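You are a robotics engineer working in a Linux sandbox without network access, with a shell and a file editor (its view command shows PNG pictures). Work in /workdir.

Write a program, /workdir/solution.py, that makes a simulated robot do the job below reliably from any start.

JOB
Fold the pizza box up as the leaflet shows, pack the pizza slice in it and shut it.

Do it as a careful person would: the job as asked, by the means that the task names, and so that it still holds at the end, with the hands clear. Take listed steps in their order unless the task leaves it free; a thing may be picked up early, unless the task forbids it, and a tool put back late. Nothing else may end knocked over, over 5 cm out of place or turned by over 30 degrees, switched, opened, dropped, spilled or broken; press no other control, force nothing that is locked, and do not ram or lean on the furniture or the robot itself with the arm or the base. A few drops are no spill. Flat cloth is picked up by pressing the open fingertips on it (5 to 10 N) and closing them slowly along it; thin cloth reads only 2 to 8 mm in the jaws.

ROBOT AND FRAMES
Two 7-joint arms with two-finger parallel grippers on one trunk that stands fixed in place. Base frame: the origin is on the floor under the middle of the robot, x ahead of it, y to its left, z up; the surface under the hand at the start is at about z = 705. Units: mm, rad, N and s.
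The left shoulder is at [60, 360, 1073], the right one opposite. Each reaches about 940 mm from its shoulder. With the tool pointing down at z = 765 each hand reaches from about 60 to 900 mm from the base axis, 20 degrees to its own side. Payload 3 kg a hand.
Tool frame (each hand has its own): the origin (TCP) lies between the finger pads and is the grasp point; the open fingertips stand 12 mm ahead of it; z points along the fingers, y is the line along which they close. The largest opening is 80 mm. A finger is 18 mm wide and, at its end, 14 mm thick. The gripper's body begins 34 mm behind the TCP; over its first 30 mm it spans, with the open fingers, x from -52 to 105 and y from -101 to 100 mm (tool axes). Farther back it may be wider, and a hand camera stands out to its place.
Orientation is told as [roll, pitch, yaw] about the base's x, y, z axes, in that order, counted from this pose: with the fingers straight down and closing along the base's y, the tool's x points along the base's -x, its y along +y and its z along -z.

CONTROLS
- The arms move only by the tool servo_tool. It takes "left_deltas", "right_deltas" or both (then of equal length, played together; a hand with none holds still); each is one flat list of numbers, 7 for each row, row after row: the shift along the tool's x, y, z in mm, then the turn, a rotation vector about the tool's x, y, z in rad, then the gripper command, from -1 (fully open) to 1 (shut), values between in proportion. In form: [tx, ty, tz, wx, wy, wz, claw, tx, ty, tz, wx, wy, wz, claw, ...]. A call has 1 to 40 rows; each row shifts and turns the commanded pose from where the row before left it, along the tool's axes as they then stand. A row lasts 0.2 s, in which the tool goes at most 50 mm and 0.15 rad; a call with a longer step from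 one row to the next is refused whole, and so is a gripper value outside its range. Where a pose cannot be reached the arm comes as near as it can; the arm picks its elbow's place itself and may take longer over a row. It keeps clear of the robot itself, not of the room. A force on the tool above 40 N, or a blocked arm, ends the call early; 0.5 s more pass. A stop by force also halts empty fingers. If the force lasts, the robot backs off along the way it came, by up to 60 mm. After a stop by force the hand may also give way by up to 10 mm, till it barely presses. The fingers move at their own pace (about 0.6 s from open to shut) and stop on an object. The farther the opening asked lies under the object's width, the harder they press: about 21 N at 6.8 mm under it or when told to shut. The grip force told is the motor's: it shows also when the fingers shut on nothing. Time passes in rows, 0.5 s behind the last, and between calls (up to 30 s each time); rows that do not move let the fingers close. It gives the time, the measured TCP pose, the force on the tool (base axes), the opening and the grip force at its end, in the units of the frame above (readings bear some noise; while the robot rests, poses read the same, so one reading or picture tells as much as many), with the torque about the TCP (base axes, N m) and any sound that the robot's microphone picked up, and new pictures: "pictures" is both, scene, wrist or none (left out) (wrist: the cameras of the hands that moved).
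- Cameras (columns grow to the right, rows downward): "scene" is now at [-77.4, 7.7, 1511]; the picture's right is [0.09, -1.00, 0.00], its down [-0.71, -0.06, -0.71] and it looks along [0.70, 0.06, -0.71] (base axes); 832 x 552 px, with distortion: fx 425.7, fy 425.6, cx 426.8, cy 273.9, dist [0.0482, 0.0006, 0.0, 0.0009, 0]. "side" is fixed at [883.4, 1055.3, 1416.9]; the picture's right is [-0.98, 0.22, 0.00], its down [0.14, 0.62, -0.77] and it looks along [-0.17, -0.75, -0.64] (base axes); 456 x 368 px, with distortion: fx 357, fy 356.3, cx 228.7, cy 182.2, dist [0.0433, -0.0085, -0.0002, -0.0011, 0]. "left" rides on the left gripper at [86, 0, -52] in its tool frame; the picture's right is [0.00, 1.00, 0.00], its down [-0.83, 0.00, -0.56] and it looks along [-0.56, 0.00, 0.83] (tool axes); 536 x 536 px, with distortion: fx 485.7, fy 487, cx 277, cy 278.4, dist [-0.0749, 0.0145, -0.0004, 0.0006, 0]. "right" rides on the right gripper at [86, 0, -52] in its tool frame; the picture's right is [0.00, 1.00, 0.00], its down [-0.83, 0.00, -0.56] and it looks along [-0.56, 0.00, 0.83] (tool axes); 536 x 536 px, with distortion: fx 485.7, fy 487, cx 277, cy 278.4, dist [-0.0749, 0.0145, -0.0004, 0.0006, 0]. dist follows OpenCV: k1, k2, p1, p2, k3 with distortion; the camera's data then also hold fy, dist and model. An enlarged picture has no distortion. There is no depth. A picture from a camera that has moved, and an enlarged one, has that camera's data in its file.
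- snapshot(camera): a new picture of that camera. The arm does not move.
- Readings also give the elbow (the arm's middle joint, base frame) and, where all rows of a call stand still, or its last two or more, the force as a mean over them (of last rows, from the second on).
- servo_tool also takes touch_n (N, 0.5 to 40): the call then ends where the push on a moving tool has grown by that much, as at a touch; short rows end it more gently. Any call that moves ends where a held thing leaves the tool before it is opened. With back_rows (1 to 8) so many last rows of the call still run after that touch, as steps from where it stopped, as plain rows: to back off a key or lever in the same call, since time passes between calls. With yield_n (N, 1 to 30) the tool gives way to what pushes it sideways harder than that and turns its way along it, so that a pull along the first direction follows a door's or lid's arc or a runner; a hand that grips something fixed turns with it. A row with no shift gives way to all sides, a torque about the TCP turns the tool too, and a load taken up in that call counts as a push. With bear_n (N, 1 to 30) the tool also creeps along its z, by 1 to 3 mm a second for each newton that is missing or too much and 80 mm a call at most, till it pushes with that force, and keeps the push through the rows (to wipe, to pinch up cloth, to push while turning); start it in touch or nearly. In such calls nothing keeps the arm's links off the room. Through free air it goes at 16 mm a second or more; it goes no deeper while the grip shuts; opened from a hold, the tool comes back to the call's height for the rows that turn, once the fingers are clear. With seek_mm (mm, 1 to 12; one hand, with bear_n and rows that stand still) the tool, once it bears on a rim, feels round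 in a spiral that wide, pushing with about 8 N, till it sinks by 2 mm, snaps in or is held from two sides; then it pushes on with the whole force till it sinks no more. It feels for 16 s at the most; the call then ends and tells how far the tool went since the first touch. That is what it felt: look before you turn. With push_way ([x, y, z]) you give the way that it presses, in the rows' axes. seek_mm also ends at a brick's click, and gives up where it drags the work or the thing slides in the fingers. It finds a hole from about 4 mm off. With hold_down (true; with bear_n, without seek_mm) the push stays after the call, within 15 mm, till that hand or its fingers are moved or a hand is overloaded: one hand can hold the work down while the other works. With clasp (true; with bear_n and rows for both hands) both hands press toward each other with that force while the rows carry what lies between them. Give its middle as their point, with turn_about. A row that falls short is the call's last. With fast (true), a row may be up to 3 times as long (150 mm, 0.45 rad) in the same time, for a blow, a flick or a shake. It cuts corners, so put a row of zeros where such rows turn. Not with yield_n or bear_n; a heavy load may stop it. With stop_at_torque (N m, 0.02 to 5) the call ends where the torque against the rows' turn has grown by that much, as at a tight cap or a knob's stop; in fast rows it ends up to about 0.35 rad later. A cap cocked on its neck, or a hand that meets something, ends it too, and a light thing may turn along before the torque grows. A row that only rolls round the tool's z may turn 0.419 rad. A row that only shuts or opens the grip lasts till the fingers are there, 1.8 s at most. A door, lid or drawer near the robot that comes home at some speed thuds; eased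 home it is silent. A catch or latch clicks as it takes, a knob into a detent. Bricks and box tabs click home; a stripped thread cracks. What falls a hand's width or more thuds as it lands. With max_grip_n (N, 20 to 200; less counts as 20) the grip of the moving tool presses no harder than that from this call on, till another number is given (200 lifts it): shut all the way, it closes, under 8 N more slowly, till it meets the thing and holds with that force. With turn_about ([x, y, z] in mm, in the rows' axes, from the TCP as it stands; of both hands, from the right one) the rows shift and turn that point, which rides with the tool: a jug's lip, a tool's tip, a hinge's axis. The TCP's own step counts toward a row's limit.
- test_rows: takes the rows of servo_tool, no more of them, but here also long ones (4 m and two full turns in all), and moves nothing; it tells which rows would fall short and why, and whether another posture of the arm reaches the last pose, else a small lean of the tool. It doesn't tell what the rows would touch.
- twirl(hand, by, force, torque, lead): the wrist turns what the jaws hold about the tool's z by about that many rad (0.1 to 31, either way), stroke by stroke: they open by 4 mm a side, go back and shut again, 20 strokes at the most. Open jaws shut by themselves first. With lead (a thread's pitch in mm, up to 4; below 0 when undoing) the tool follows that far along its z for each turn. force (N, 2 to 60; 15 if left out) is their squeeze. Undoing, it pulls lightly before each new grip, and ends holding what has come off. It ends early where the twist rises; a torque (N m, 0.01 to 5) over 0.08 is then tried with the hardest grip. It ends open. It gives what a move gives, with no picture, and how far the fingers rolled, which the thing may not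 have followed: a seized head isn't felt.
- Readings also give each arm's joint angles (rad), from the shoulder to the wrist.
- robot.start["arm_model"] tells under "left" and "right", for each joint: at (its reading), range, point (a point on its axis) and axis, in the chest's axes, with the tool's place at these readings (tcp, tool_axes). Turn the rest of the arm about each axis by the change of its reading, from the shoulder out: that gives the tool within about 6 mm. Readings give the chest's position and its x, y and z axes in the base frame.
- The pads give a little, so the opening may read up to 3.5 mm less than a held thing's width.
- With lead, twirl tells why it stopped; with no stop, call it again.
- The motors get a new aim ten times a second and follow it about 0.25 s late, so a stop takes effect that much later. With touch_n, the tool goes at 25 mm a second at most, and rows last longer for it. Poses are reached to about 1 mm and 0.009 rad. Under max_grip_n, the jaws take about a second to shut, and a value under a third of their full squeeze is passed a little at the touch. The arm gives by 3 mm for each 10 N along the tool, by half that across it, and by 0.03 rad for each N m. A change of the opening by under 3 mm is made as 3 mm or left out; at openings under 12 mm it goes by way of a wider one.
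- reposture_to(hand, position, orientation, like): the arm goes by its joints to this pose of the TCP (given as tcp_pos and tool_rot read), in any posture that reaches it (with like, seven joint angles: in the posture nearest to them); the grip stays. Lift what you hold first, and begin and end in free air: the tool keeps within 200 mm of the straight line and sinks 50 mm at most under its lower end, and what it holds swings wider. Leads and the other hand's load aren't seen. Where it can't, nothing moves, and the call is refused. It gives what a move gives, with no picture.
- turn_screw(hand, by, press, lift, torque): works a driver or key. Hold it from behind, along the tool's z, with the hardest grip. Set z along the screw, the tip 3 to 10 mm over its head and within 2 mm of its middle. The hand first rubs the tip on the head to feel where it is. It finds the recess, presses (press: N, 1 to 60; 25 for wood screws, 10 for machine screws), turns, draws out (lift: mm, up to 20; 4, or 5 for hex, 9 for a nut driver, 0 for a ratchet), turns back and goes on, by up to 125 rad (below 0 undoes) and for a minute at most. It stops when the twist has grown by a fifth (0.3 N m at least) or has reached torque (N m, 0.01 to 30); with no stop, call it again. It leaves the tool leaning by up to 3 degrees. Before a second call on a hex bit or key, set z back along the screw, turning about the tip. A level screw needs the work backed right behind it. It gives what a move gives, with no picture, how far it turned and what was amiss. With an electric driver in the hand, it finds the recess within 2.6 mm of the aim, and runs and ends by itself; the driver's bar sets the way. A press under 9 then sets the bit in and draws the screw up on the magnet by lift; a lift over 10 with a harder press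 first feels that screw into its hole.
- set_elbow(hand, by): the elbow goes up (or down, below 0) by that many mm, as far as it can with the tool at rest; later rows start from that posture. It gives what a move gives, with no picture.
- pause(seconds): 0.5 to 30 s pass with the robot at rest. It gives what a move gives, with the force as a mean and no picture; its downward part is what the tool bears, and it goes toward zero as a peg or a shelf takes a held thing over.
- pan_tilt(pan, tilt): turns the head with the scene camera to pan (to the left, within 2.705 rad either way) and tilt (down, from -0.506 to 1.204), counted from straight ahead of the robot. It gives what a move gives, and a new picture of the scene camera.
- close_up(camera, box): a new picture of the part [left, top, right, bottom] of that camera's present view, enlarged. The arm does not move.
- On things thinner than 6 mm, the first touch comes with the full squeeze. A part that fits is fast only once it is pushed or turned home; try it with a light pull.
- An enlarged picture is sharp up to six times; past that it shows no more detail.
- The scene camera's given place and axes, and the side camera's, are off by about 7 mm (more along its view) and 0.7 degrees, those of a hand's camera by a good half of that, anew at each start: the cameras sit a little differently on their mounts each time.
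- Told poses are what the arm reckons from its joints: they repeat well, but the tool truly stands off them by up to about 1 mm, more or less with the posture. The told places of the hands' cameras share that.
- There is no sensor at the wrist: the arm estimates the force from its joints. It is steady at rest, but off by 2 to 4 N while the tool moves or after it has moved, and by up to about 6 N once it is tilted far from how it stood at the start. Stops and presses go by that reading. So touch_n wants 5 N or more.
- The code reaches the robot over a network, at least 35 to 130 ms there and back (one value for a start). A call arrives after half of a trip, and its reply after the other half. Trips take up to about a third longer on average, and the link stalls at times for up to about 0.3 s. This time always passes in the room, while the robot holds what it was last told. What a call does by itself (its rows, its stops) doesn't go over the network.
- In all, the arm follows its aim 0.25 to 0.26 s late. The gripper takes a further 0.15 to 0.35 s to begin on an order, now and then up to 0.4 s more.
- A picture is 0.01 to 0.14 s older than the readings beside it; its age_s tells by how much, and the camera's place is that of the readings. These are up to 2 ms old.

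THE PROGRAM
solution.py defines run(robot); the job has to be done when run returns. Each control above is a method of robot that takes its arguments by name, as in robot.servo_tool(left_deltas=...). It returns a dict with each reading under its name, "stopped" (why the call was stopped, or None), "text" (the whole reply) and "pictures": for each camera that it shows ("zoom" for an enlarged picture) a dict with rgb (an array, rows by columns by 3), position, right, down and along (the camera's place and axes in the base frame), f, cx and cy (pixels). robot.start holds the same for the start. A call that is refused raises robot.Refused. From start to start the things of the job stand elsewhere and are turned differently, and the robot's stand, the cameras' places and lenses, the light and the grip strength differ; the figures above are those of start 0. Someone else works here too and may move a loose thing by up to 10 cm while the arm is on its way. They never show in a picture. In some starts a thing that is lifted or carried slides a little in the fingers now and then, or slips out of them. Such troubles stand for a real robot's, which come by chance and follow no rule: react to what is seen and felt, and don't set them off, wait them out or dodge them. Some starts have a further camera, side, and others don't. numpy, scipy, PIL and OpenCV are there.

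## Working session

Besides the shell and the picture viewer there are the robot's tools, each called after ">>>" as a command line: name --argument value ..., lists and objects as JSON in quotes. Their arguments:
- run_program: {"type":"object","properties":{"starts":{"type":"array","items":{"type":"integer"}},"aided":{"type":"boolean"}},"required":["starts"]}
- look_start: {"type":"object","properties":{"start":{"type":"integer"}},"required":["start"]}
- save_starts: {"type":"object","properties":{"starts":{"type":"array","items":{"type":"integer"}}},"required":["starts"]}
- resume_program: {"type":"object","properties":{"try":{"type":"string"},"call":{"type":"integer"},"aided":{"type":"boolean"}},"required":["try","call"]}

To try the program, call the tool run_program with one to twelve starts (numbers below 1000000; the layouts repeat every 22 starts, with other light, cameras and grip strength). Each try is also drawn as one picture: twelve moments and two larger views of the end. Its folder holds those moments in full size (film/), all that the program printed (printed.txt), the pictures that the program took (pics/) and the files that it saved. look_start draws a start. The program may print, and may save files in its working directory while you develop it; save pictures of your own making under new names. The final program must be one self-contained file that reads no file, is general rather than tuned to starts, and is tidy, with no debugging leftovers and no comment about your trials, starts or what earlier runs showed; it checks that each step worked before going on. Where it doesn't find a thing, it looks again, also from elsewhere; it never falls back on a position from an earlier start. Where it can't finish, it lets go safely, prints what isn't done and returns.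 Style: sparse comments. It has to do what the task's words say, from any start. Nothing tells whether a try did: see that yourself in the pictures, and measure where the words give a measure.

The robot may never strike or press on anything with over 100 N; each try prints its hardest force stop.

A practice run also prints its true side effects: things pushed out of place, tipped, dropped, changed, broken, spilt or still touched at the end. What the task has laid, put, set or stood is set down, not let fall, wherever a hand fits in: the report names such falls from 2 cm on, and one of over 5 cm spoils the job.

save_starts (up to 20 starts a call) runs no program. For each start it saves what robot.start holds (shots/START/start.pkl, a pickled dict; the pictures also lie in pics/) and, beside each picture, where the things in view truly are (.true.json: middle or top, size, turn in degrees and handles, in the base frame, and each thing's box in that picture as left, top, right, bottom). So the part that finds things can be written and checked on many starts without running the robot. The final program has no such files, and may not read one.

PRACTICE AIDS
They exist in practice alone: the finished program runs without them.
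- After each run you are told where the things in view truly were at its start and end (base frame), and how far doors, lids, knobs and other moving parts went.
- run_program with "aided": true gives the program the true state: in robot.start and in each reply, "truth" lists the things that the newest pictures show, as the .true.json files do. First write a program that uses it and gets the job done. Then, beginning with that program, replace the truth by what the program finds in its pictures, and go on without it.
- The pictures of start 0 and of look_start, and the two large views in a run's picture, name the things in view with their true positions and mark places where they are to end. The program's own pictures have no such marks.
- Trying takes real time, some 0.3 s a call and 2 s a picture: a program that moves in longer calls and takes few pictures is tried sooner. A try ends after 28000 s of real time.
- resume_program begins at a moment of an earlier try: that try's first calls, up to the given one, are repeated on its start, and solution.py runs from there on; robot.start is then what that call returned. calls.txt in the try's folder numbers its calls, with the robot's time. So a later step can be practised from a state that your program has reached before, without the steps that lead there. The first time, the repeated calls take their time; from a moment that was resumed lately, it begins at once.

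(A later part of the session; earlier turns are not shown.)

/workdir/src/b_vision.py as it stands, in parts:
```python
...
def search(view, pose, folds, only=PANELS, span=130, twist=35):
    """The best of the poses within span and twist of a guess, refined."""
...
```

```bash
cd /workdir; cat > dev/slices.py <<'E'
import re,glob,sys
for run in sorted(r for g in sys.argv[1].split(',') for r in glob.glob('/workdir/runs/'+g)):
    L=open(run+'/log.txt').read().split('\n\n'); out=[]; on=False
    for l in open(run+'/trace.txt'):
        if l.startswith('STEP'): on=l.split()[1]=='15'
        m=re.match(r'(\d+) (\S+) (serv|paus) (take_slice|carry|holds_slice|set_down)',l)
        if on and m:
            b=L[int(m[1])-1]; g=re.search(r'right_finger_gap: (\S+)',b)[1]; f=re.search(r'right_gripper_force: (\S+)',b)[1]; z=float(re.search(r'right_tcp_pos: \[.*, (.*)\]',b)[1])-705
            out.append(f"{m[4][0]}:z{z:.0f} {g}/{f}"+('!' if 'held thing' in b else '')+(' '+re.search(r'heard: .*',b)[0] if 'heard' in b else ''))
    idle=re.findall(r'right_gripper_force: (\S+)','\n'.join(L[10:40])); 
    if out: print(run[14:],'max',max(map(float,idle)),'\n   ',' | '.join(out))
E
python3 dev/slices.py "053*"
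```

```text
053_start117 max 20.4 
    t:z34 51.8/0.0 | t:z34 42.1/0.1 | t:z34 31.4/6.7 | c:z36 31.6/2.4! | c:z54 30.7/0.0 | c:z113 30.7/0.0 | c:z113 30.7/0.1 | c:z41 30.7/0.0 | c:z32 30.7/0.0 | s:z32 46.8/0.2 | s:z122 46.8/0.2 | t:z33 51.5/0.1 | t:z33 41.9/0.1 | t:z33 31.4/2.5 | c:z54 31.2/1.7 | c:z114 31.2/2.3 | c:z112 31.2/1.7 | c:z42 31.2/1.7 | c:z32 31.2/2.1 | s:z32 46.2/0.0 | s:z122 46.2/0.0
053_start13 max 33.9 
    t:z33 52.3/0.0 | t:z33 41.9/0.1 | t:z33 31.6/2.8 | c:z53 31.6/3.2 | c:z113 31.6/2.7 | c:z114 31.6/3.0 | c:z43 31.6/3.1 | c:z32 31.6/3.4 | s:z32 46.5/0.0 | s:z123 46.5/0.0
053_start31 max 17.1 
    t:z34 51.5/0.0 | t:z34 42.5/0.0 | t:z34 32.0/4.0 | c:z54 31.6/3.8 | c:z114 31.6/3.4 | c:z114 31.6/3.8 | c:z42 31.6/3.6 | c:z32 31.6/3.6 | s:z32 46.8/0.0 | s:z122 46.8/0.0
053_start44 max 23.5 
    t:z34 51.5/0.0 | t:z34 42.6/0.0 | t:z34 31.5/3.5 | c:z53 31.5/2.6 | c:z105 30.6/0.0! | t:z34 51.1/0.0 | t:z34 42.1/0.0 | t:z34 32.0/2.9 | c:z53 31.7/2.7 | c:z113 31.7/2.8 | c:z113 31.7/3.0 | c:z41 31.7/2.6 | c:z32 32.0/2.8 | s:z30 46.0/0.1 | s:z121 46.0/0.0
053_start5 max 31.2 
    t:z34 52.4/0.0 | t:z34 41.6/0.0 | t:z34 25.2/16.8! | c:z53 31.0/1.8 | c:z114 31.0/1.8 | c:z113 31.0/1.8 | c:z42 31.0/1.9 | c:z32 30.8/0.6 | s:z32 46.8/0.0 | s:z121 46.8/0.1
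053_start56 max 21.4 
    t:z33 51.5/0.2 | t:z33 41.5/0.0 | t:z33 27.4/16.9! | c:z53 30.8/0.0 | c:z114 30.8/0.3 | c:z113 30.8/0.1 | c:z42 30.8/0.0 | c:z32 30.8/0.0 | s:z32 46.8/0.0 | s:z121 46.8/0.0 | t:z32 51.7/0.0 | t:z32 41.7/0.0 | t:z32 32.1/3.8 | c:z52 31.8/3.4 | c:z113 31.8/2.8 | c:z111 31.8/3.1 | c:z40 31.8/3.0 | c:z30 31.6/3.0 | s:z30 46.8/0.1 | s:z120 46.8/0.0
053_start61 max 15.2 
    t:z35 51.4/0.1 | t:z34 42.4/0.0 | t:z35 31.9/5.4 | c:z35 27.4/12.7! | c:z53 31.6/2.3 | c:z114 31.6/2.5 | c:z114 31.6/2.4 | c:z42 31.6/2.1 | c:z33 31.8/2.4 | s:z32 46.8/0.1 | s:z122 46.8/0.1
053_start7 max 19.1 
    t:z34 51.4/0.1 | t:z34 42.5/0.0 | t:z34 28.5/1.4! | c:z53 31.4/2.4 | c:z113 31.4/2.6 | c:z114 31.4/2.2 | c:z42 31.4/3.0 | c:z33 31.4/2.6 | s:z33 46.2/0.0 | s:z122 46.2/0.0
```

```bash
cd /workdir; wc -l src/*.py; cat src/mk
```

```text
  100 src/a_model.py
  249 src/b_vision.py
  191 src/c_rig.py
  629 src/d_job.py
   70 src/dbg.py
   71 src/t.py
 1310 total
#!/bin/bash
cd /workdir/src; cat a_model.py b_vision.py c_rig.py d_job.py $(for x in "$@"; do echo $x.py; done) > ../solution.py; python3 -m py_compile ../solution.py
```

```bash
cd /workdir; cat src/c_rig.py
```

```text
# ---------------------------------------------------------------- moving

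TCP, TIP = vec(0, 0, 0), vec(0, 0, 12)
LENS, GAZE = vec(86, 0, -52), vec(-0.56, 0, 0.83)
OPEN = 80


class Aim(NamedTuple):
    """A pose of the TCP, with the opening to ask for and the length of the rows that lead there."""
    place: np.ndarray
    axes: np.ndarray
    gap: float = None
    step: float = 40

    def but(self, up=0, **changes):
        return self._replace(place=self.place + up * Z, **changes)

    def at_least(self, height):
        return self.but(up=max(0, TABLE + height - self.place[2]), step=40)

    def heading(self, hand):
        """The yaw, counted within the range of that arm's wrist."""
        x, y = self.place[:2] - SHOULDER[hand]
        least = np.degrees(np.arctan2(y, x)) - (225 if hand == 'left' else 135)
        z, w = Rotation.from_matrix(self.axes @ DOWN).as_quat()[2:]
        return (np.degrees(2 * np.arctan2(z, w)) - least) % 360 + least


def twist(start, end):
    return Rotation.from_matrix(start.axes.T @ end.axes).as_rotvec()


def elbow_motion(model, joints, hand):
    """How far the elbow is swung outward, and the joint motion that swings it on with the tool at rest."""
    R, t, points, axes = np.eye(3), np.zeros(3), [], []
    for point, axis, change in zip(np.array(model['point']), np.array(model['axis']), joints - model['at']):
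        points.append(R @ point + t)
        axes.append(R @ axis)
        Q = turn(*axis * np.degrees(change))
        R, t = R @ Q, t + R @ (point - Q @ point)
    points, axes = np.array(points), np.array(axes)
    line, elbow = points[4] - points[0], points[3] - points[0]
    line *= (-1 if hand == 'left' else 1) / np.linalg.norm(line)
    motion = np.linalg.svd(np.c_[np.cross(points, axes) / 300, axes].T)[2][-1]
    shift = motion[:3] @ np.cross(axes[:3], points[3] - points[:3])
    outward = np.cross(line, Z)
    swivel = np.degrees(np.arctan2(elbow @ outward, elbow @ np.cross(outward, line)))
    return swivel, motion * np.sign(shift @ np.cross(line, elbow))


class Rig:
    """Leads the hands along lists of aims, given in the frame of the box."""

    def __init__(self, robot):
        self.robot, self.now = robot, robot.start
        self.pose = None
        self.aim = {hand: self.measured(hand).but(gap=min(self.gap(hand), OPEN)) for hand in HANDS}
        self.strained = set()
        self.swivel = {'left': 36, 'right': 14}
        self.clicks = 0

    def measured(self, hand):
        R = Rotation.from_euler('xyz', self.now[hand + '_tool_rot']).as_matrix() @ DOWN
        return Aim(vec(*self.now[hand + '_tcp_pos']), R)

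    def sync(self, hand):
        self.aim[hand] = self.measured(hand).but(gap=self.aim[hand].gap)

    def gap(self, hand):
        return self.now[hand + '_finger_gap']

    def tip(self, hand, tool=TIP):
        (B, o), now = frame(self.pose), self.measured(hand)
        return B.T @ (now.place + now.axes @ tool - o)

    def force(self, hand):
        return frame(self.pose)[0].T @ self.now[hand + '_contact_force']

    def at(self, point, R, tool=TIP, pose=None, **how):
        """The aim that puts a point of the tool on a point of the box (or of the thing at pose)."""
        B, o = frame(self.pose if pose is None else pose)
        return Aim(o + B @ (point - R @ tool), B @ R, **how)

    def rows(self, hand, way):
        rows = [self.aim[hand]]
        for aim in way:
            last = rows[-1]
            shift, w = aim.place - last.place, twist(last, aim)
            count = np.ceil(max(np.linalg.norm(shift) / aim.step, np.linalg.norm(w) / 0.13, 1) - 1e-6)
            gap = last.gap if aim.gap is None else aim.gap
            rows += [Aim(last.place + s * shift, last.axes @ turn(*np.degrees(s * w)), gap)
                     for s in np.arange(1, count + 1) / count]
        return rows[1:]

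    def play(self, ways, may_slip=False, **options):
        rows = {hand: self.rows(hand, way) for hand, way in ways.items()}
        count = max(map(len, rows.values()))
        for first in range(0, count, 40):
            before, deltas = dict(self.aim), {hand + '_deltas': [] for hand in rows}
            for i in range(first, min(first + 40, count)):
                for hand in rows:
                    last, aim = before[hand], rows[hand][min(i, len(rows[hand]) - 1)]
                    row = *last.axes.T @ (aim.place - last.place), *twist(last, aim), 1 - aim.gap / 40
                    deltas[hand + '_deltas'] += map(float, row)
                    before[hand] = aim
            self.now = self.robot.servo_tool(**deltas, pictures='none', **options)
            self.aim = before
            self.clicks += self.now['text'].count('click')
            short = max(np.linalg.norm(self.measured(hand).place - self.aim[hand].place) for hand in rows)
            stretched = 'out of reach' in self.now['text']
            if self.now['stopped'] or stretched or 'bear_n' in options:
                for hand in rows:
                    self.sync(hand)
                    self.strained.add(hand)
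            if self.now['stopped']:
                if may_slip and 'held thing' in self.now['text']:
                    return
                raise Trouble(self.now['stopped'])
            if stretched and short > 8 and 'bear_n' not in options:
                raise Trouble('the arm does not reach')

    def move(self, hand, *way, **options):
        self.play({hand: way}, **options)

    def pause(self, seconds):
        self.now = self.robot.pause(seconds=seconds)

    def keep_elbow(self, hand):
        """The arms do not avoid each other; with the elbows out, their forearms stay apart."""
        model, joints = self.robot.start['arm_model'][hand], np.array(self.now[hand + '_joint angles'])
        way = self.swivel[hand] - elbow_motion(model, joints, hand)[0]
        if -25 < way < 12 or joints[1] < 0.2:  # drawn in, the shoulder would turn the wrong way round
            return
        low, high = np.array(model['range']).T
        path = []
        for _ in range(120):
            swivel, motion = elbow_motion(model, joints, hand)
            joints = joints + 0.04 * np.sign(way) * motion
            if way * (self.swivel[hand] - swivel) < 0 or (joints < low).any() or (joints > high).any():
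                break
            path.append(joints)
        place = {'position': self.now[hand + '_tcp_pos'], 'orientation': self.now[hand + '_tool_rot']}
        for joints in path[::-20][::-1]:
            self.now = self.robot.reposture_to(hand=hand, like=joints.tolist(), **place)
            self.sync(hand)

    def swing(self, hand, goal, height=150):
        """Up, over and round to above a goal, no lower than height."""
        if hand in self.strained:
            start = self.aim[hand].but(up=25, step=13)
            self.move(hand, start, start.at_least(height))
            self.sync(hand)
        start, goal = self.aim[hand].at_least(height), goal.at_least(height)
        a, b = start.heading(hand), goal.heading(hand)
        between = [Aim(start.place + s * (goal.place - start.place), ori(a + s * (b - a)), goal.gap)
                   for s in np.linspace(0, 1, int(abs(b - a) // 100) + 2)[1:-1]]
        self.move(hand, start, *between, goal)
        if hand in self.strained:
            self.sync(hand)
            self.strained.discard(hand)
        self.keep_elbow(hand)

    def bear(self, hand, force, rows=12, **options):
        self.move(hand, *[self.aim[hand]] * rows, bear_n=force, **options)

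    def bear_down(self, hand, force, stay):
        self.bear(hand, force, 8, hold_down=stay, push_way=(-self.aim[hand].axes[2]).tolist())

    def press(self, hand, point, R, force, gap=OPEN, stay=True):
        """Put the fingertips on the card and bear down."""
        lowest = 8 * abs(R[2, 0]) + (gap / 2 + 13) * abs(R[2, 1])
        spot = self.at(point + lowest * Z, R, gap=gap)
        self.swing(hand, spot.but(up=100))
        self.move(hand, spot.but(up=12, step=25), spot.but(up=1, step=5))
        self.bear_down(hand, force, stay)
        if abs(self.tip(hand)[2] - lowest - point[2]) > 9:
            raise Trouble('the fingers did not come to rest on the card')

    def pinch(self, hand, grip, opening, thickness=(1.2, 5)):
        """Come down astride a standing panel and shut the jaws on it."""
        self.swing(hand, grip.but(up=45, gap=opening), 110)
        self.move(hand, grip.but(up=45, step=40), grip.but(step=20), grip.but(gap=0), max_grip_n=20)
        self.move(hand, *[grip] * 3)
        if not thickness[0] < self.gap(hand) < thickness[1]:
            raise Trouble('the jaws did not close on the card')

    def let_go(self, hand, opening, rise=50):
        here = self.aim[hand].but(gap=opening)
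        self.move(hand, *[here] * 3, here.but(up=rise))
```

```bash
cd /workdir; sed -n 1,420p src/d_job.py
```

```text
# ---------------------------------------------------------------- the job

MIDDLE = vec(650, 150, 0)

# name: point on the crease, way to the free edge, length, the tool's axes for prying and for pushing
EDGES = {
    'near': (vec(-76.5, -35, 0), -U, 59.3, ori(-90, 5, 2), ori(-90, 0, 2)),
    'far': (vec(76.5, -35, 0), U, 59.3, ori(-90, -5, 2), ori(-90, 0, 2)),
    'top': (vec(0, -136.5, 0), -V, 61, ori(0, 0, 5), ori(0)),
    'near_wing': (vec(-72, 234, 0), -U, 50.5, ori(-90, 5, 5), ori(-90, 0, 5)),
    'far_wing': (vec(72, 234, 0), U, 50.5, ori(-90, -5, 5), ori(-90, 0, 5)),
    'flap': (vec(0, 271, 0), V, 49.5, ori(0, 0, -5), ori(-90, 0, 10))}

# hand, point on the card, the tool's axes, opening
ON_INNER = 'right', vec(0, -168, 3), ori(90, 0, -15), OPEN
ON_INNER_END = 'right', vec(0, -182, 3), ori(90, 0, -18), OPEN
ON_LID = 'left', vec(0, 160, 3), ori(-90, 0, 24), OPEN
OVER_TRAY = 'right', vec(0, 152, 3), ori(90, 0, -25), 44
ON_WALL = 'right', vec(86, -66, 62), ori(90, 0, -28), OPEN

# hand, the v looked at, the tool's yaw and lean
FROM_BEHIND = 'left', 90, -90, 0
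FROM_FRONT = 'right', -60, 90, 0
AT_LID = 'left', 240, -90, 0
AT_FLAP = 'left', 245, 0, 12
AT_BACK = 'left', 150, 0, 12
AT_TRAY = 'right', 0, 0, 14
AT_INNER = 'right', -95, 0, 12
HAND_BODY = vec(*[(x, y, z) for x in (-40, 40) for y in (-105, 105) for z in range(-270, 0, 60)])
BACK_CREASE = vec(0, 74.1, 1.5)
SLICE_WIDTH = 35.3


def close(pose, other, mm, degrees):
    return np.hypot(*(pose - other)[:2]) < mm and abs(sin(pose[2] - other[2])) < sin(degrees)


def roomiest(yaws, spare):
    """The pose of the box that leaves the most to spare; spare(spot) lists the margins in mm."""
    x, y, yaw = np.meshgrid(np.arange(450, 780, 5.0), np.arange(-100, 350, 5.0), yaws)

    def spot(u, v):
        return x + 1j * y + (u + 1j * v) * np.exp(1j * np.radians(yaw))

    best = (np.exp(-np.array(spare(spot)) / 12).sum(0) + 0.003 * np.abs(yaw)).argmin()
    return vec(x.flat[best], y.flat[best], yaw.flat[best])


def tray_place(plate, edge):
    """Where both hands reach the sides and ears, clear of the plate."""
    left, right, plate = (complex(*p) for p in (SHOULDER['left'], SHOULDER['right'], plate))
    return roomiest(np.arange(-15, 11, 2.5), lambda spot: [
        780 - abs(spot(47, -38) - right), 780 - abs(spot(146, -35) - left), abs(spot(-150, -35) - left) - 320,
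        *[abs(spot(*p) - plate) - 95 for p in ((-72, -200), (72, -200), (0, -240))],
        abs(spot(0, -290) - plate) - 75, spot(0, 0).imag - 125, 825 - abs(spot(0, 63) - right),
        *[spot(-62, v).real - edge for v in (-182, 160)]])


def lid_place(plate, edge):
    """Where the right hand can hold the lid down while the left one reaches its wings."""
    left, right, plate = (complex(*p) for p in (SHOULDER['left'], SHOULDER['right'], plate))
    return roomiest([5], lambda spot: [
        820 - abs(spot(-13, 152) - right), 780 - abs(spot(86, -66) - right), abs(spot(-130, 234) - left) - 330,
        *[abs(spot(u, -76) - plate) - 115 for u in (-77, 0, 77)], spot(0, 0).imag - max(plate.imag + 100, 30),
        *[spot(*p).real - edge for p in ((-80, -74), (-80, 74), (-60, 234))], edge + 210 - spot(0, 0).real])


class Job(Rig):

    def __init__(self, robot):
        super().__init__(robot)
        self.mounts = {hand: np.zeros(6) for hand in HANDS}
        self.folds = dict.fromkeys(PANELS, 0.0)
        self.plate = self.edge = self.holding = self.last_look = None

    def steps(self):
        return [('finding the blank, the plate and the table edge', self.survey),
                ('sliding the blank to where both hands reach', self.place_blank),
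                ('the near side', lambda: self.fold_side('near')),
                ('the far side', lambda: self.fold_side('far')),
                ('the far back ear', lambda: self.fold_ear('far_back', ON_INNER_END, -90, 148)),
                ('the near back ear', lambda: self.fold_ear('near_back', ON_INNER_END, -90, 148)),
                ('the near front ear', lambda: self.fold_ear('near_front', ON_LID, 90, 145)),
                ('the far front ear', lambda: self.fold_ear('far_front', ON_LID, 90, 145)),
                ('the front wall', self.raise_front),
                ('the inner wall', self.roll_inner),
                ('moving the tray to where both hands reach', self.hold_lid),
                ('the near wing', lambda: self.fold_wing('near_wing')),
                ('the far wing', lambda: self.fold_wing('far_wing')),
                ('the flap', self.fold_flap),
                ('the back wall', self.raise_back),
                ('packing the slice', self.pack),
                ('shutting the lid', self.shut)]

    # ------------------------------------------------------------ looking

    def view(self, hand):
        view = View(self.robot.snapshot(camera=hand)['pictures'][hand], hand, self.mounts[hand])
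        other = self.measured(OTHER[hand])
        view.hide(other.place + HAND_BODY @ other.axes.T)
        return view

    def go(self, hand, v, yaw, lean, distance=400, pose=None):
        """Take a hand to where its camera looks at the box (or at the thing at pose)."""
        R = turn(0, 0, yaw) @ ori(0, lean)
        clear = 240 if hand == 'left' and self.folds['back'] else 150
        self.swing(hand, self.at(v * V, R, LENS + distance * GAZE, pose, gap=OPEN), clear)

    def look(self, hand, *where, **how):
        self.go(hand, *where, **how)
        return self.view(hand)

    def locate(self, view, unsure=(), span=130, twist=35):
        """Follow the box from where it was; where that fits badly, search round about."""
        unsure = [*unsure, *(name for name in ('front', 'back') if 0 < self.folds[name] < 80)]
        only = sorted(set(PANELS) - family(unsure))
        pose, quality = fit([view], self.pose, self.folds, only, near=True)
        if quality < 0.85:
            found = search(view, self.pose, self.folds, only, span, twist)
            if found[1] > min(max(quality + 0.1, 0.78), quality + 0.45):
                pose, quality = found
        if quality > 0.45:
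            self.pose = pose
        view.learn(self.pose, self.folds)
        return quality

    def see(self, lookout, **limits):
        """Find the box anew, and the angle of each named panel, up to its limit."""
        self.last_look = lookout, limits
        hand, v, yaw, lean = lookout
        unsure = [name for name in limits if self.folds[name] > 45]
        for aside, distance in ((0, 400), (20, 480), (-20, 480)):
            view = self.look(hand, v, yaw + aside, lean, distance)
            if self.locate(view, unsure, *((24, 5) if self.holding else ())) > 0.45 or self.holding:
                break
        else:
            raise Trouble('the box is not to be seen')
        for name, limit in limits.items():
            self.folds[name] = read_angle(view, self.pose, self.folds, name, np.arange(limit, -1, -2.0))
        return view

    def watch(self):
        """Make sure, with the left hand's camera as it stands, that the box has not been moved."""
        before = self.pose
        if self.locate(self.view('left')) < 0.25 or not close(self.pose, before, 9, 3):
            raise Trouble('the box has been moved')

    def survey(self):
        self.pose = MIDDLE
        if self.locate(self.view('left'), span=170) < 0.6:
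            self.see(FROM_BEHIND)
        self.plate = self.edge = None
        for back, y in ((70, -180), (140, -150), (10, -250), (30, -90)):
            view = self.look('right', 0, 0, 19, 420, pose=(self.pose[0] - back, y, 0))
            piece = find_slice(view, PLATE_FLOOR)
            if self.plate is None and piece is not None:
                self.plate = find_plate(view, piece)
            if self.plate is not None:
                self.edge = find_table_edge(view, self.plate)
            if self.edge:
                return
        raise Trouble('the plate or the edge of the table is not to be seen')

    def calibrate(self):
        """Work out how the cameras sit on the hands, from views of the blank from three sides."""
        views = [self.look(*lookout) for lookout in (
            ('left', 170, 60, 0), ('left', 130, -15, 12), FROM_BEHIND,
            ('right', -110, -45, 12), ('right', -70, 15, 12), FROM_FRONT)]
        mounts = dict(self.mounts)
        pose, quality = fit(views, self.pose, self.folds, PANELS, mounts)
        if quality < 0.5:
            raise Trouble('the views of the blank do not agree')
        self.pose, self.mounts = pose, mounts

    # ------------------------------------------------------------ holding and shifting

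    def hold(self, spot, force):
        """One hand keeps the card down; the hand that did so before stays till it is needed."""
        hand, point, R, gap = spot
        if self.holding is not spot:
            self.press(hand, point, R, force, gap)
        elif abs(self.force(hand)[2] - force) > 7:
            self.bear_down(hand, force, True)
        self.holding = spot

    def slide(self, goal):
        spots = {'left': (vec(0, 215, 3), ori(-90)), 'right': (vec(-45, -100, 3), ori(0, -15))}
        for hand, (point, R) in spots.items():
            self.press(hand, point, R, 8, gap=0, stay=False)
        change = 1.08 * (goal - self.pose)  # the fingertips slip a little on the card
        count = int(max(np.hypot(*change[:2]) + 4 * abs(change[2]), 12) // 12)
        poses = [self.pose + change * i / count for i in range(1, count + 1)]
        ways = {hand: [self.at(vec(*point[:2], self.tip(hand)[2]), R, pose=pose) for pose in poses]
                for hand, (point, R) in spots.items()}
        self.pose = goal
        self.play(ways, bear_n=8)
        self.go(*FROM_FRONT)

    def place_blank(self):
        goal = tray_place(self.plate, self.edge)
        for _ in range(4):
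            self.see(FROM_BEHIND)
            if close(self.pose, goal, 12, 3):
                self.calibrate()
                self.hold(ON_INNER, 25)
                return self.watch()
            self.slide(goal)
        raise Trouble('the blank does not follow the hands')

    def place_tray(self):
        """Drag the tray by its front wall."""
        goal, wall = lid_place(self.plate, self.edge), vec(0, -70.6, 26)
        self.holding = None
        for _ in range(3):
            self.see(FROM_BEHIND)
            if close(self.pose, goal, 15, 6):
                return
            self.swing('right', self.at(wall, ori(0), gap=30), 110)
            self.watch()
            self.pinch('right', self.at(wall, ori(0)), 30, (7, 11))
            self.pose = goal
            self.move('right', self.at(wall + 0.5 * Z, ori(0), step=12), self.at(wall, ori(0)))
            self.let_go('right', 24, 70)
        raise Trouble('the tray does not follow the hand')

    def hold_lid(self):
        self.place_tray()
        self.see(AT_LID)
        self.hold(OVER_TRAY, 24)
        self.watch()

    # ------------------------------------------------------------ folding

    def pry(self, hand, name, to=75):
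        """Raise a flat panel by the friction of the shut fingers on its edge."""
        crease, way, length, R, _ = EDGES[name]
        face = vec(0, -14 * np.sign(R[:, 1] @ way), 12)

        def at(r, z, step=40):
            return self.at(crease + r * way + z * Z, R, face, gap=0, step=step)

        self.swing(hand, at(length + 10, 80), 100)
        self.move(hand, at(length + 7, 10, 25), at(length + 6, -3, 2))
        z = floor = self.tip(hand, face)[2]
        self.move(hand, at(length + 6, z, 1.5), at(length + 3, z, 1.5))
        idle = self.force(hand) @ way
        for r in length - np.arange(0, 20, 1.5):
            z -= max(0, self.tip(hand, face)[2] - floor - 0.3)
            self.move(hand, at(r, z, 1.5))
            if self.force(hand) @ way - idle > 9:
                break
        arm = length - 3
        self.move(hand, *[at(r - arm * (1 - cos(t)), z + arm * sin(t), 1.5 if t <= 10 else 2.5)
                          for t in range(5, to + 1, 5)])
        self.move(hand, *[at((length + 4) * cos(t), (length + 4) * sin(t), 10)
                          for t in np.linspace(to - 10, 30, 4)], at(length + 15, 32))
        self.folds[name] = 0.45 * to

    def push(self, hand, name, to, seconds, force=0):
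        """Bend a raised panel well past upright and keep it there; card springs back by two fifths."""
        crease, way, length, _, R = EDGES[name]
        start = min(self.folds[name], 34)
        depth = min(length / 4, length * sin(start) - 8)
        side = -np.round(R.T @ way)

        def at(r, t, out=0, step=40):
            touch = side * (14 + depth / 3 if side[1] else 9.5) + TIP - depth * Z
            if t > 108:
                touch, r = side * (14 if side[1] else 6) + TIP, r - 0.9 * depth
            radial, normal = way * cos(t) + Z * sin(t), Z * cos(t) - way * sin(t)
            return self.at(crease + r * radial + 1.5 * (Z - normal) + out * way, R, touch, gap=0, step=step)

        self.swing(hand, at(length, start + 15, 30), 90)
        self.move(hand, at(length, start + 15, 30, 15), at(length, start, 12, 10))
        self.move(hand, *[at(length - 1, t, step=5) for t in np.linspace(start, to, 16)])
        if force:
            self.bear(hand, force, 15)
            if not 13 < self.tip(hand)[2] < 34:
                self.folds[name] = 60
                raise Trouble('the fingers did not bear on the panel')
        self.pause(seconds)
        self.folds[name] = rest = 0.6 * (to + 0.4 * force)
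        self.move(hand, *[at(length, t, step=8) for t in np.linspace(to, rest - 15, 7)],
                  at(length, rest - 15, 20))

    def stand_up(self, name, lookout, *pushing):
        """Pry a panel off the table if it still lies there, then push it over."""
        if self.folds[name] < 16:
            self.pry(lookout[0], name)
            self.expect(name, lookout, 16)
        self.push(lookout[0], name, *pushing)

    def expect(self, name, lookout, least):
        self.see(lookout, **{name: self.folds[name]})
        if self.folds[name] < least:
            raise Trouble(f'the panel has stayed at {self.folds[name]:.0f} degrees')

    def fold_side(self, name):
        self.hold(ON_INNER, 25)
        self.stand_up(name, FROM_BEHIND, 138, 6, 24)
        self.folds.update({name + '_front': -11, name + '_back': -11})  # bent out by the floor
        self.see(FROM_BEHIND)

    def fold_ear(self, name, held_at, yaw, to):
        self.hold(held_at, 12)
        hand = OTHER[held_at[0]]
        side, hinge = PANELS[name][:2]
        grip = vec(*np.sign(hinge) * (127.5, 114.7), 1.5)
        held = placed(name, {side: 90})[0].T @ ori(yaw)

        def at(angle, upright=89):
            R, t = placed(name, {side: upright, name: angle})
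            return self.at(R @ grip + t, R @ held, TCP)

        start, rest = self.folds[name], 0.6 * to
        self.pinch(hand, at(start, self.folds[side]), 40)
        self.move(hand, at(start), *map(at, np.linspace(start, to, 20)))
        self.pause(8)
        self.folds[name] = rest
        self.move(hand, *map(at, np.linspace(to, rest, 8)), at(rest, self.folds[side]))
        self.let_go(hand, 24)

    def raise_front(self):
        """Stand the inner wall up, then pull the front wall up by it."""
        self.hold(ON_LID, 22)
        if not self.folds['top']:
            self.see(AT_INNER)
        self.stand_up('top', AT_INNER, 140, 8)
        self.see(AT_INNER)
        held = placed('inner', {'top': 90})[0].T @ ori(0)

        def at(front, slope, step=40):
            R, t = placed('inner', {'front': front, 'top': (slope - front) / 2, 'inner': (slope - front) / 2})
            return self.at(R @ vec(0, -190, 1.5) + t, R @ held, TCP, step=step)

        self.pinch('right', at(0, 80), 60)
        self.move('right', *[at(93 * s, 78 + 34 * s, 5) for s in np.linspace(0, 1, 13)])
        self.pause(8)
        self.folds.update(front=50, top=29, inner=29)
        self.move('right', *[at(front, 112) for front in np.linspace(93, 55, 5)])
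        self.let_go('right', 40, 40)

    def roll_inner(self):
        """One finger backs the front wall while the other rolls the inner wall down into the slots."""
        self.last_look = FROM_BEHIND, {}
        self.hold(ON_LID, 22)

        def at(v, z, lean, gap, step=40):
            return self.at(vec(0, v, z), ori(0, 0, -lean), vec(0, -gap / 2, 12), gap=gap, step=step)

        def move(*way, **options):
            self.move('right', *way, may_slip=True, **options)

        def seat(opening):
            move(*[at(-77, 22, 0, opening)] * 6)
            self.bear('right', 26, 18, may_slip=True)
            move(self.aim['right'].but(up=9, gap=opening + 4))
            self.sync('right')

        self.swing('right', at(-180, 110, 40, 45), 130)
        move(at(-165, 58, 40, 45, 20), max_grip_n=200)
        for v, z, lean in ((-122, 41, 42), (-98, 43, 46), (-77, 45, 46), (-76.5, 52, 20), (-76.5, 55, 0)):
            move(at(v, z, lean, 45, 5))
        for force in (10, 15):
            self.bear('right', force, may_slip=True)
        move(self.aim['right'].but(up=9))
        self.sync('right')
        move(*[at(-76, 22, 0, gap) for gap in range(42, 17, -3)])
        for opening in (13, 10, 10.6, 9.5, 10, 10.3):
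            move(*[at(-76, 22, 0, min(self.gap('right') - 3, 18)).but(gap=0)] * 4)
            for _ in range(5):  # rocking walks the tabs over the floor
                gap = self.gap('right')
                if gap < 10 or self.clicks:
                    break
                move(*[at(-76, 22, lean, max(gap - 2 - i / 3, 9.4)).but(gap=0)
                       for i, lean in enumerate((2, 4, 6, 8, 10, 12, 12, 12, 9, 6, 3, 0, 0, 0))])
            seat(opening)
            if self.clicks:
                break
        else:
            move(*[at(-79, 26, 0, gap) for gap in range(20, OPEN + 1, 10)], at(-79, 90, 0, OPEN, 15))
            raise Trouble('the tabs do not click into the slots')
        if opening < 13:
            seat(13)
        self.folds.update(near=89, far=89, near_front=90, far_front=90, front=90, top=90, inner=90)
        self.let_go('right', 24, 70)
        self.swing('right', self.at(vec(0, -90, 120), ori(0), gap=30), 110)

    def fold_wing(self, name):
        self.hold(OVER_TRAY, 24)
        self.stand_up(name, AT_LID, 160, 8)
        self.expect(name, AT_LID, 80)

    def fold_flap(self):
        """The flap stays short of square: it is what wedges the lid shut."""
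        self.hold(OVER_TRAY, 24)
        self.stand_up('flap', AT_FLAP, 115, 6)
        self.expect('flap', AT_FLAP, 54)

    def lid_slope(self):
        R, t = placed('lid', self.folds)
        _, v, z = R @ vec(0, 271, 1.5) + t - BACK_CREASE
        return np.degrees(np.arctan2(z, v))

    def behind_lid(self, u, slope, out, R, tool, step):
        """An open hand at the lid's far edge, where that has turned about the back crease."""
        point = BACK_CREASE + u * U + 197 * (V * cos(slope) + Z * sin(slope)) + out * V
        return self.at(point, R, tool, gap=OPEN, step=step)

    def hoist_lid(self):
        """Lift the lid by a wing, so that it stays high enough for a finger to get under it."""
        wing, start = self.folds['near_wing'], self.folds['back']
        held = placed('near_wing', {'near_wing': 90})[0].T @ ori(-90, 0, 3)

        def at(back):
            R, t = placed('near_wing', {'near_wing': wing - back / 8, 'back': back})
            return self.at(R @ vec(-109, 212, 1.5) + t, turn(-back / 3, 0, 0) @ R @ held, TCP, step=8)
```

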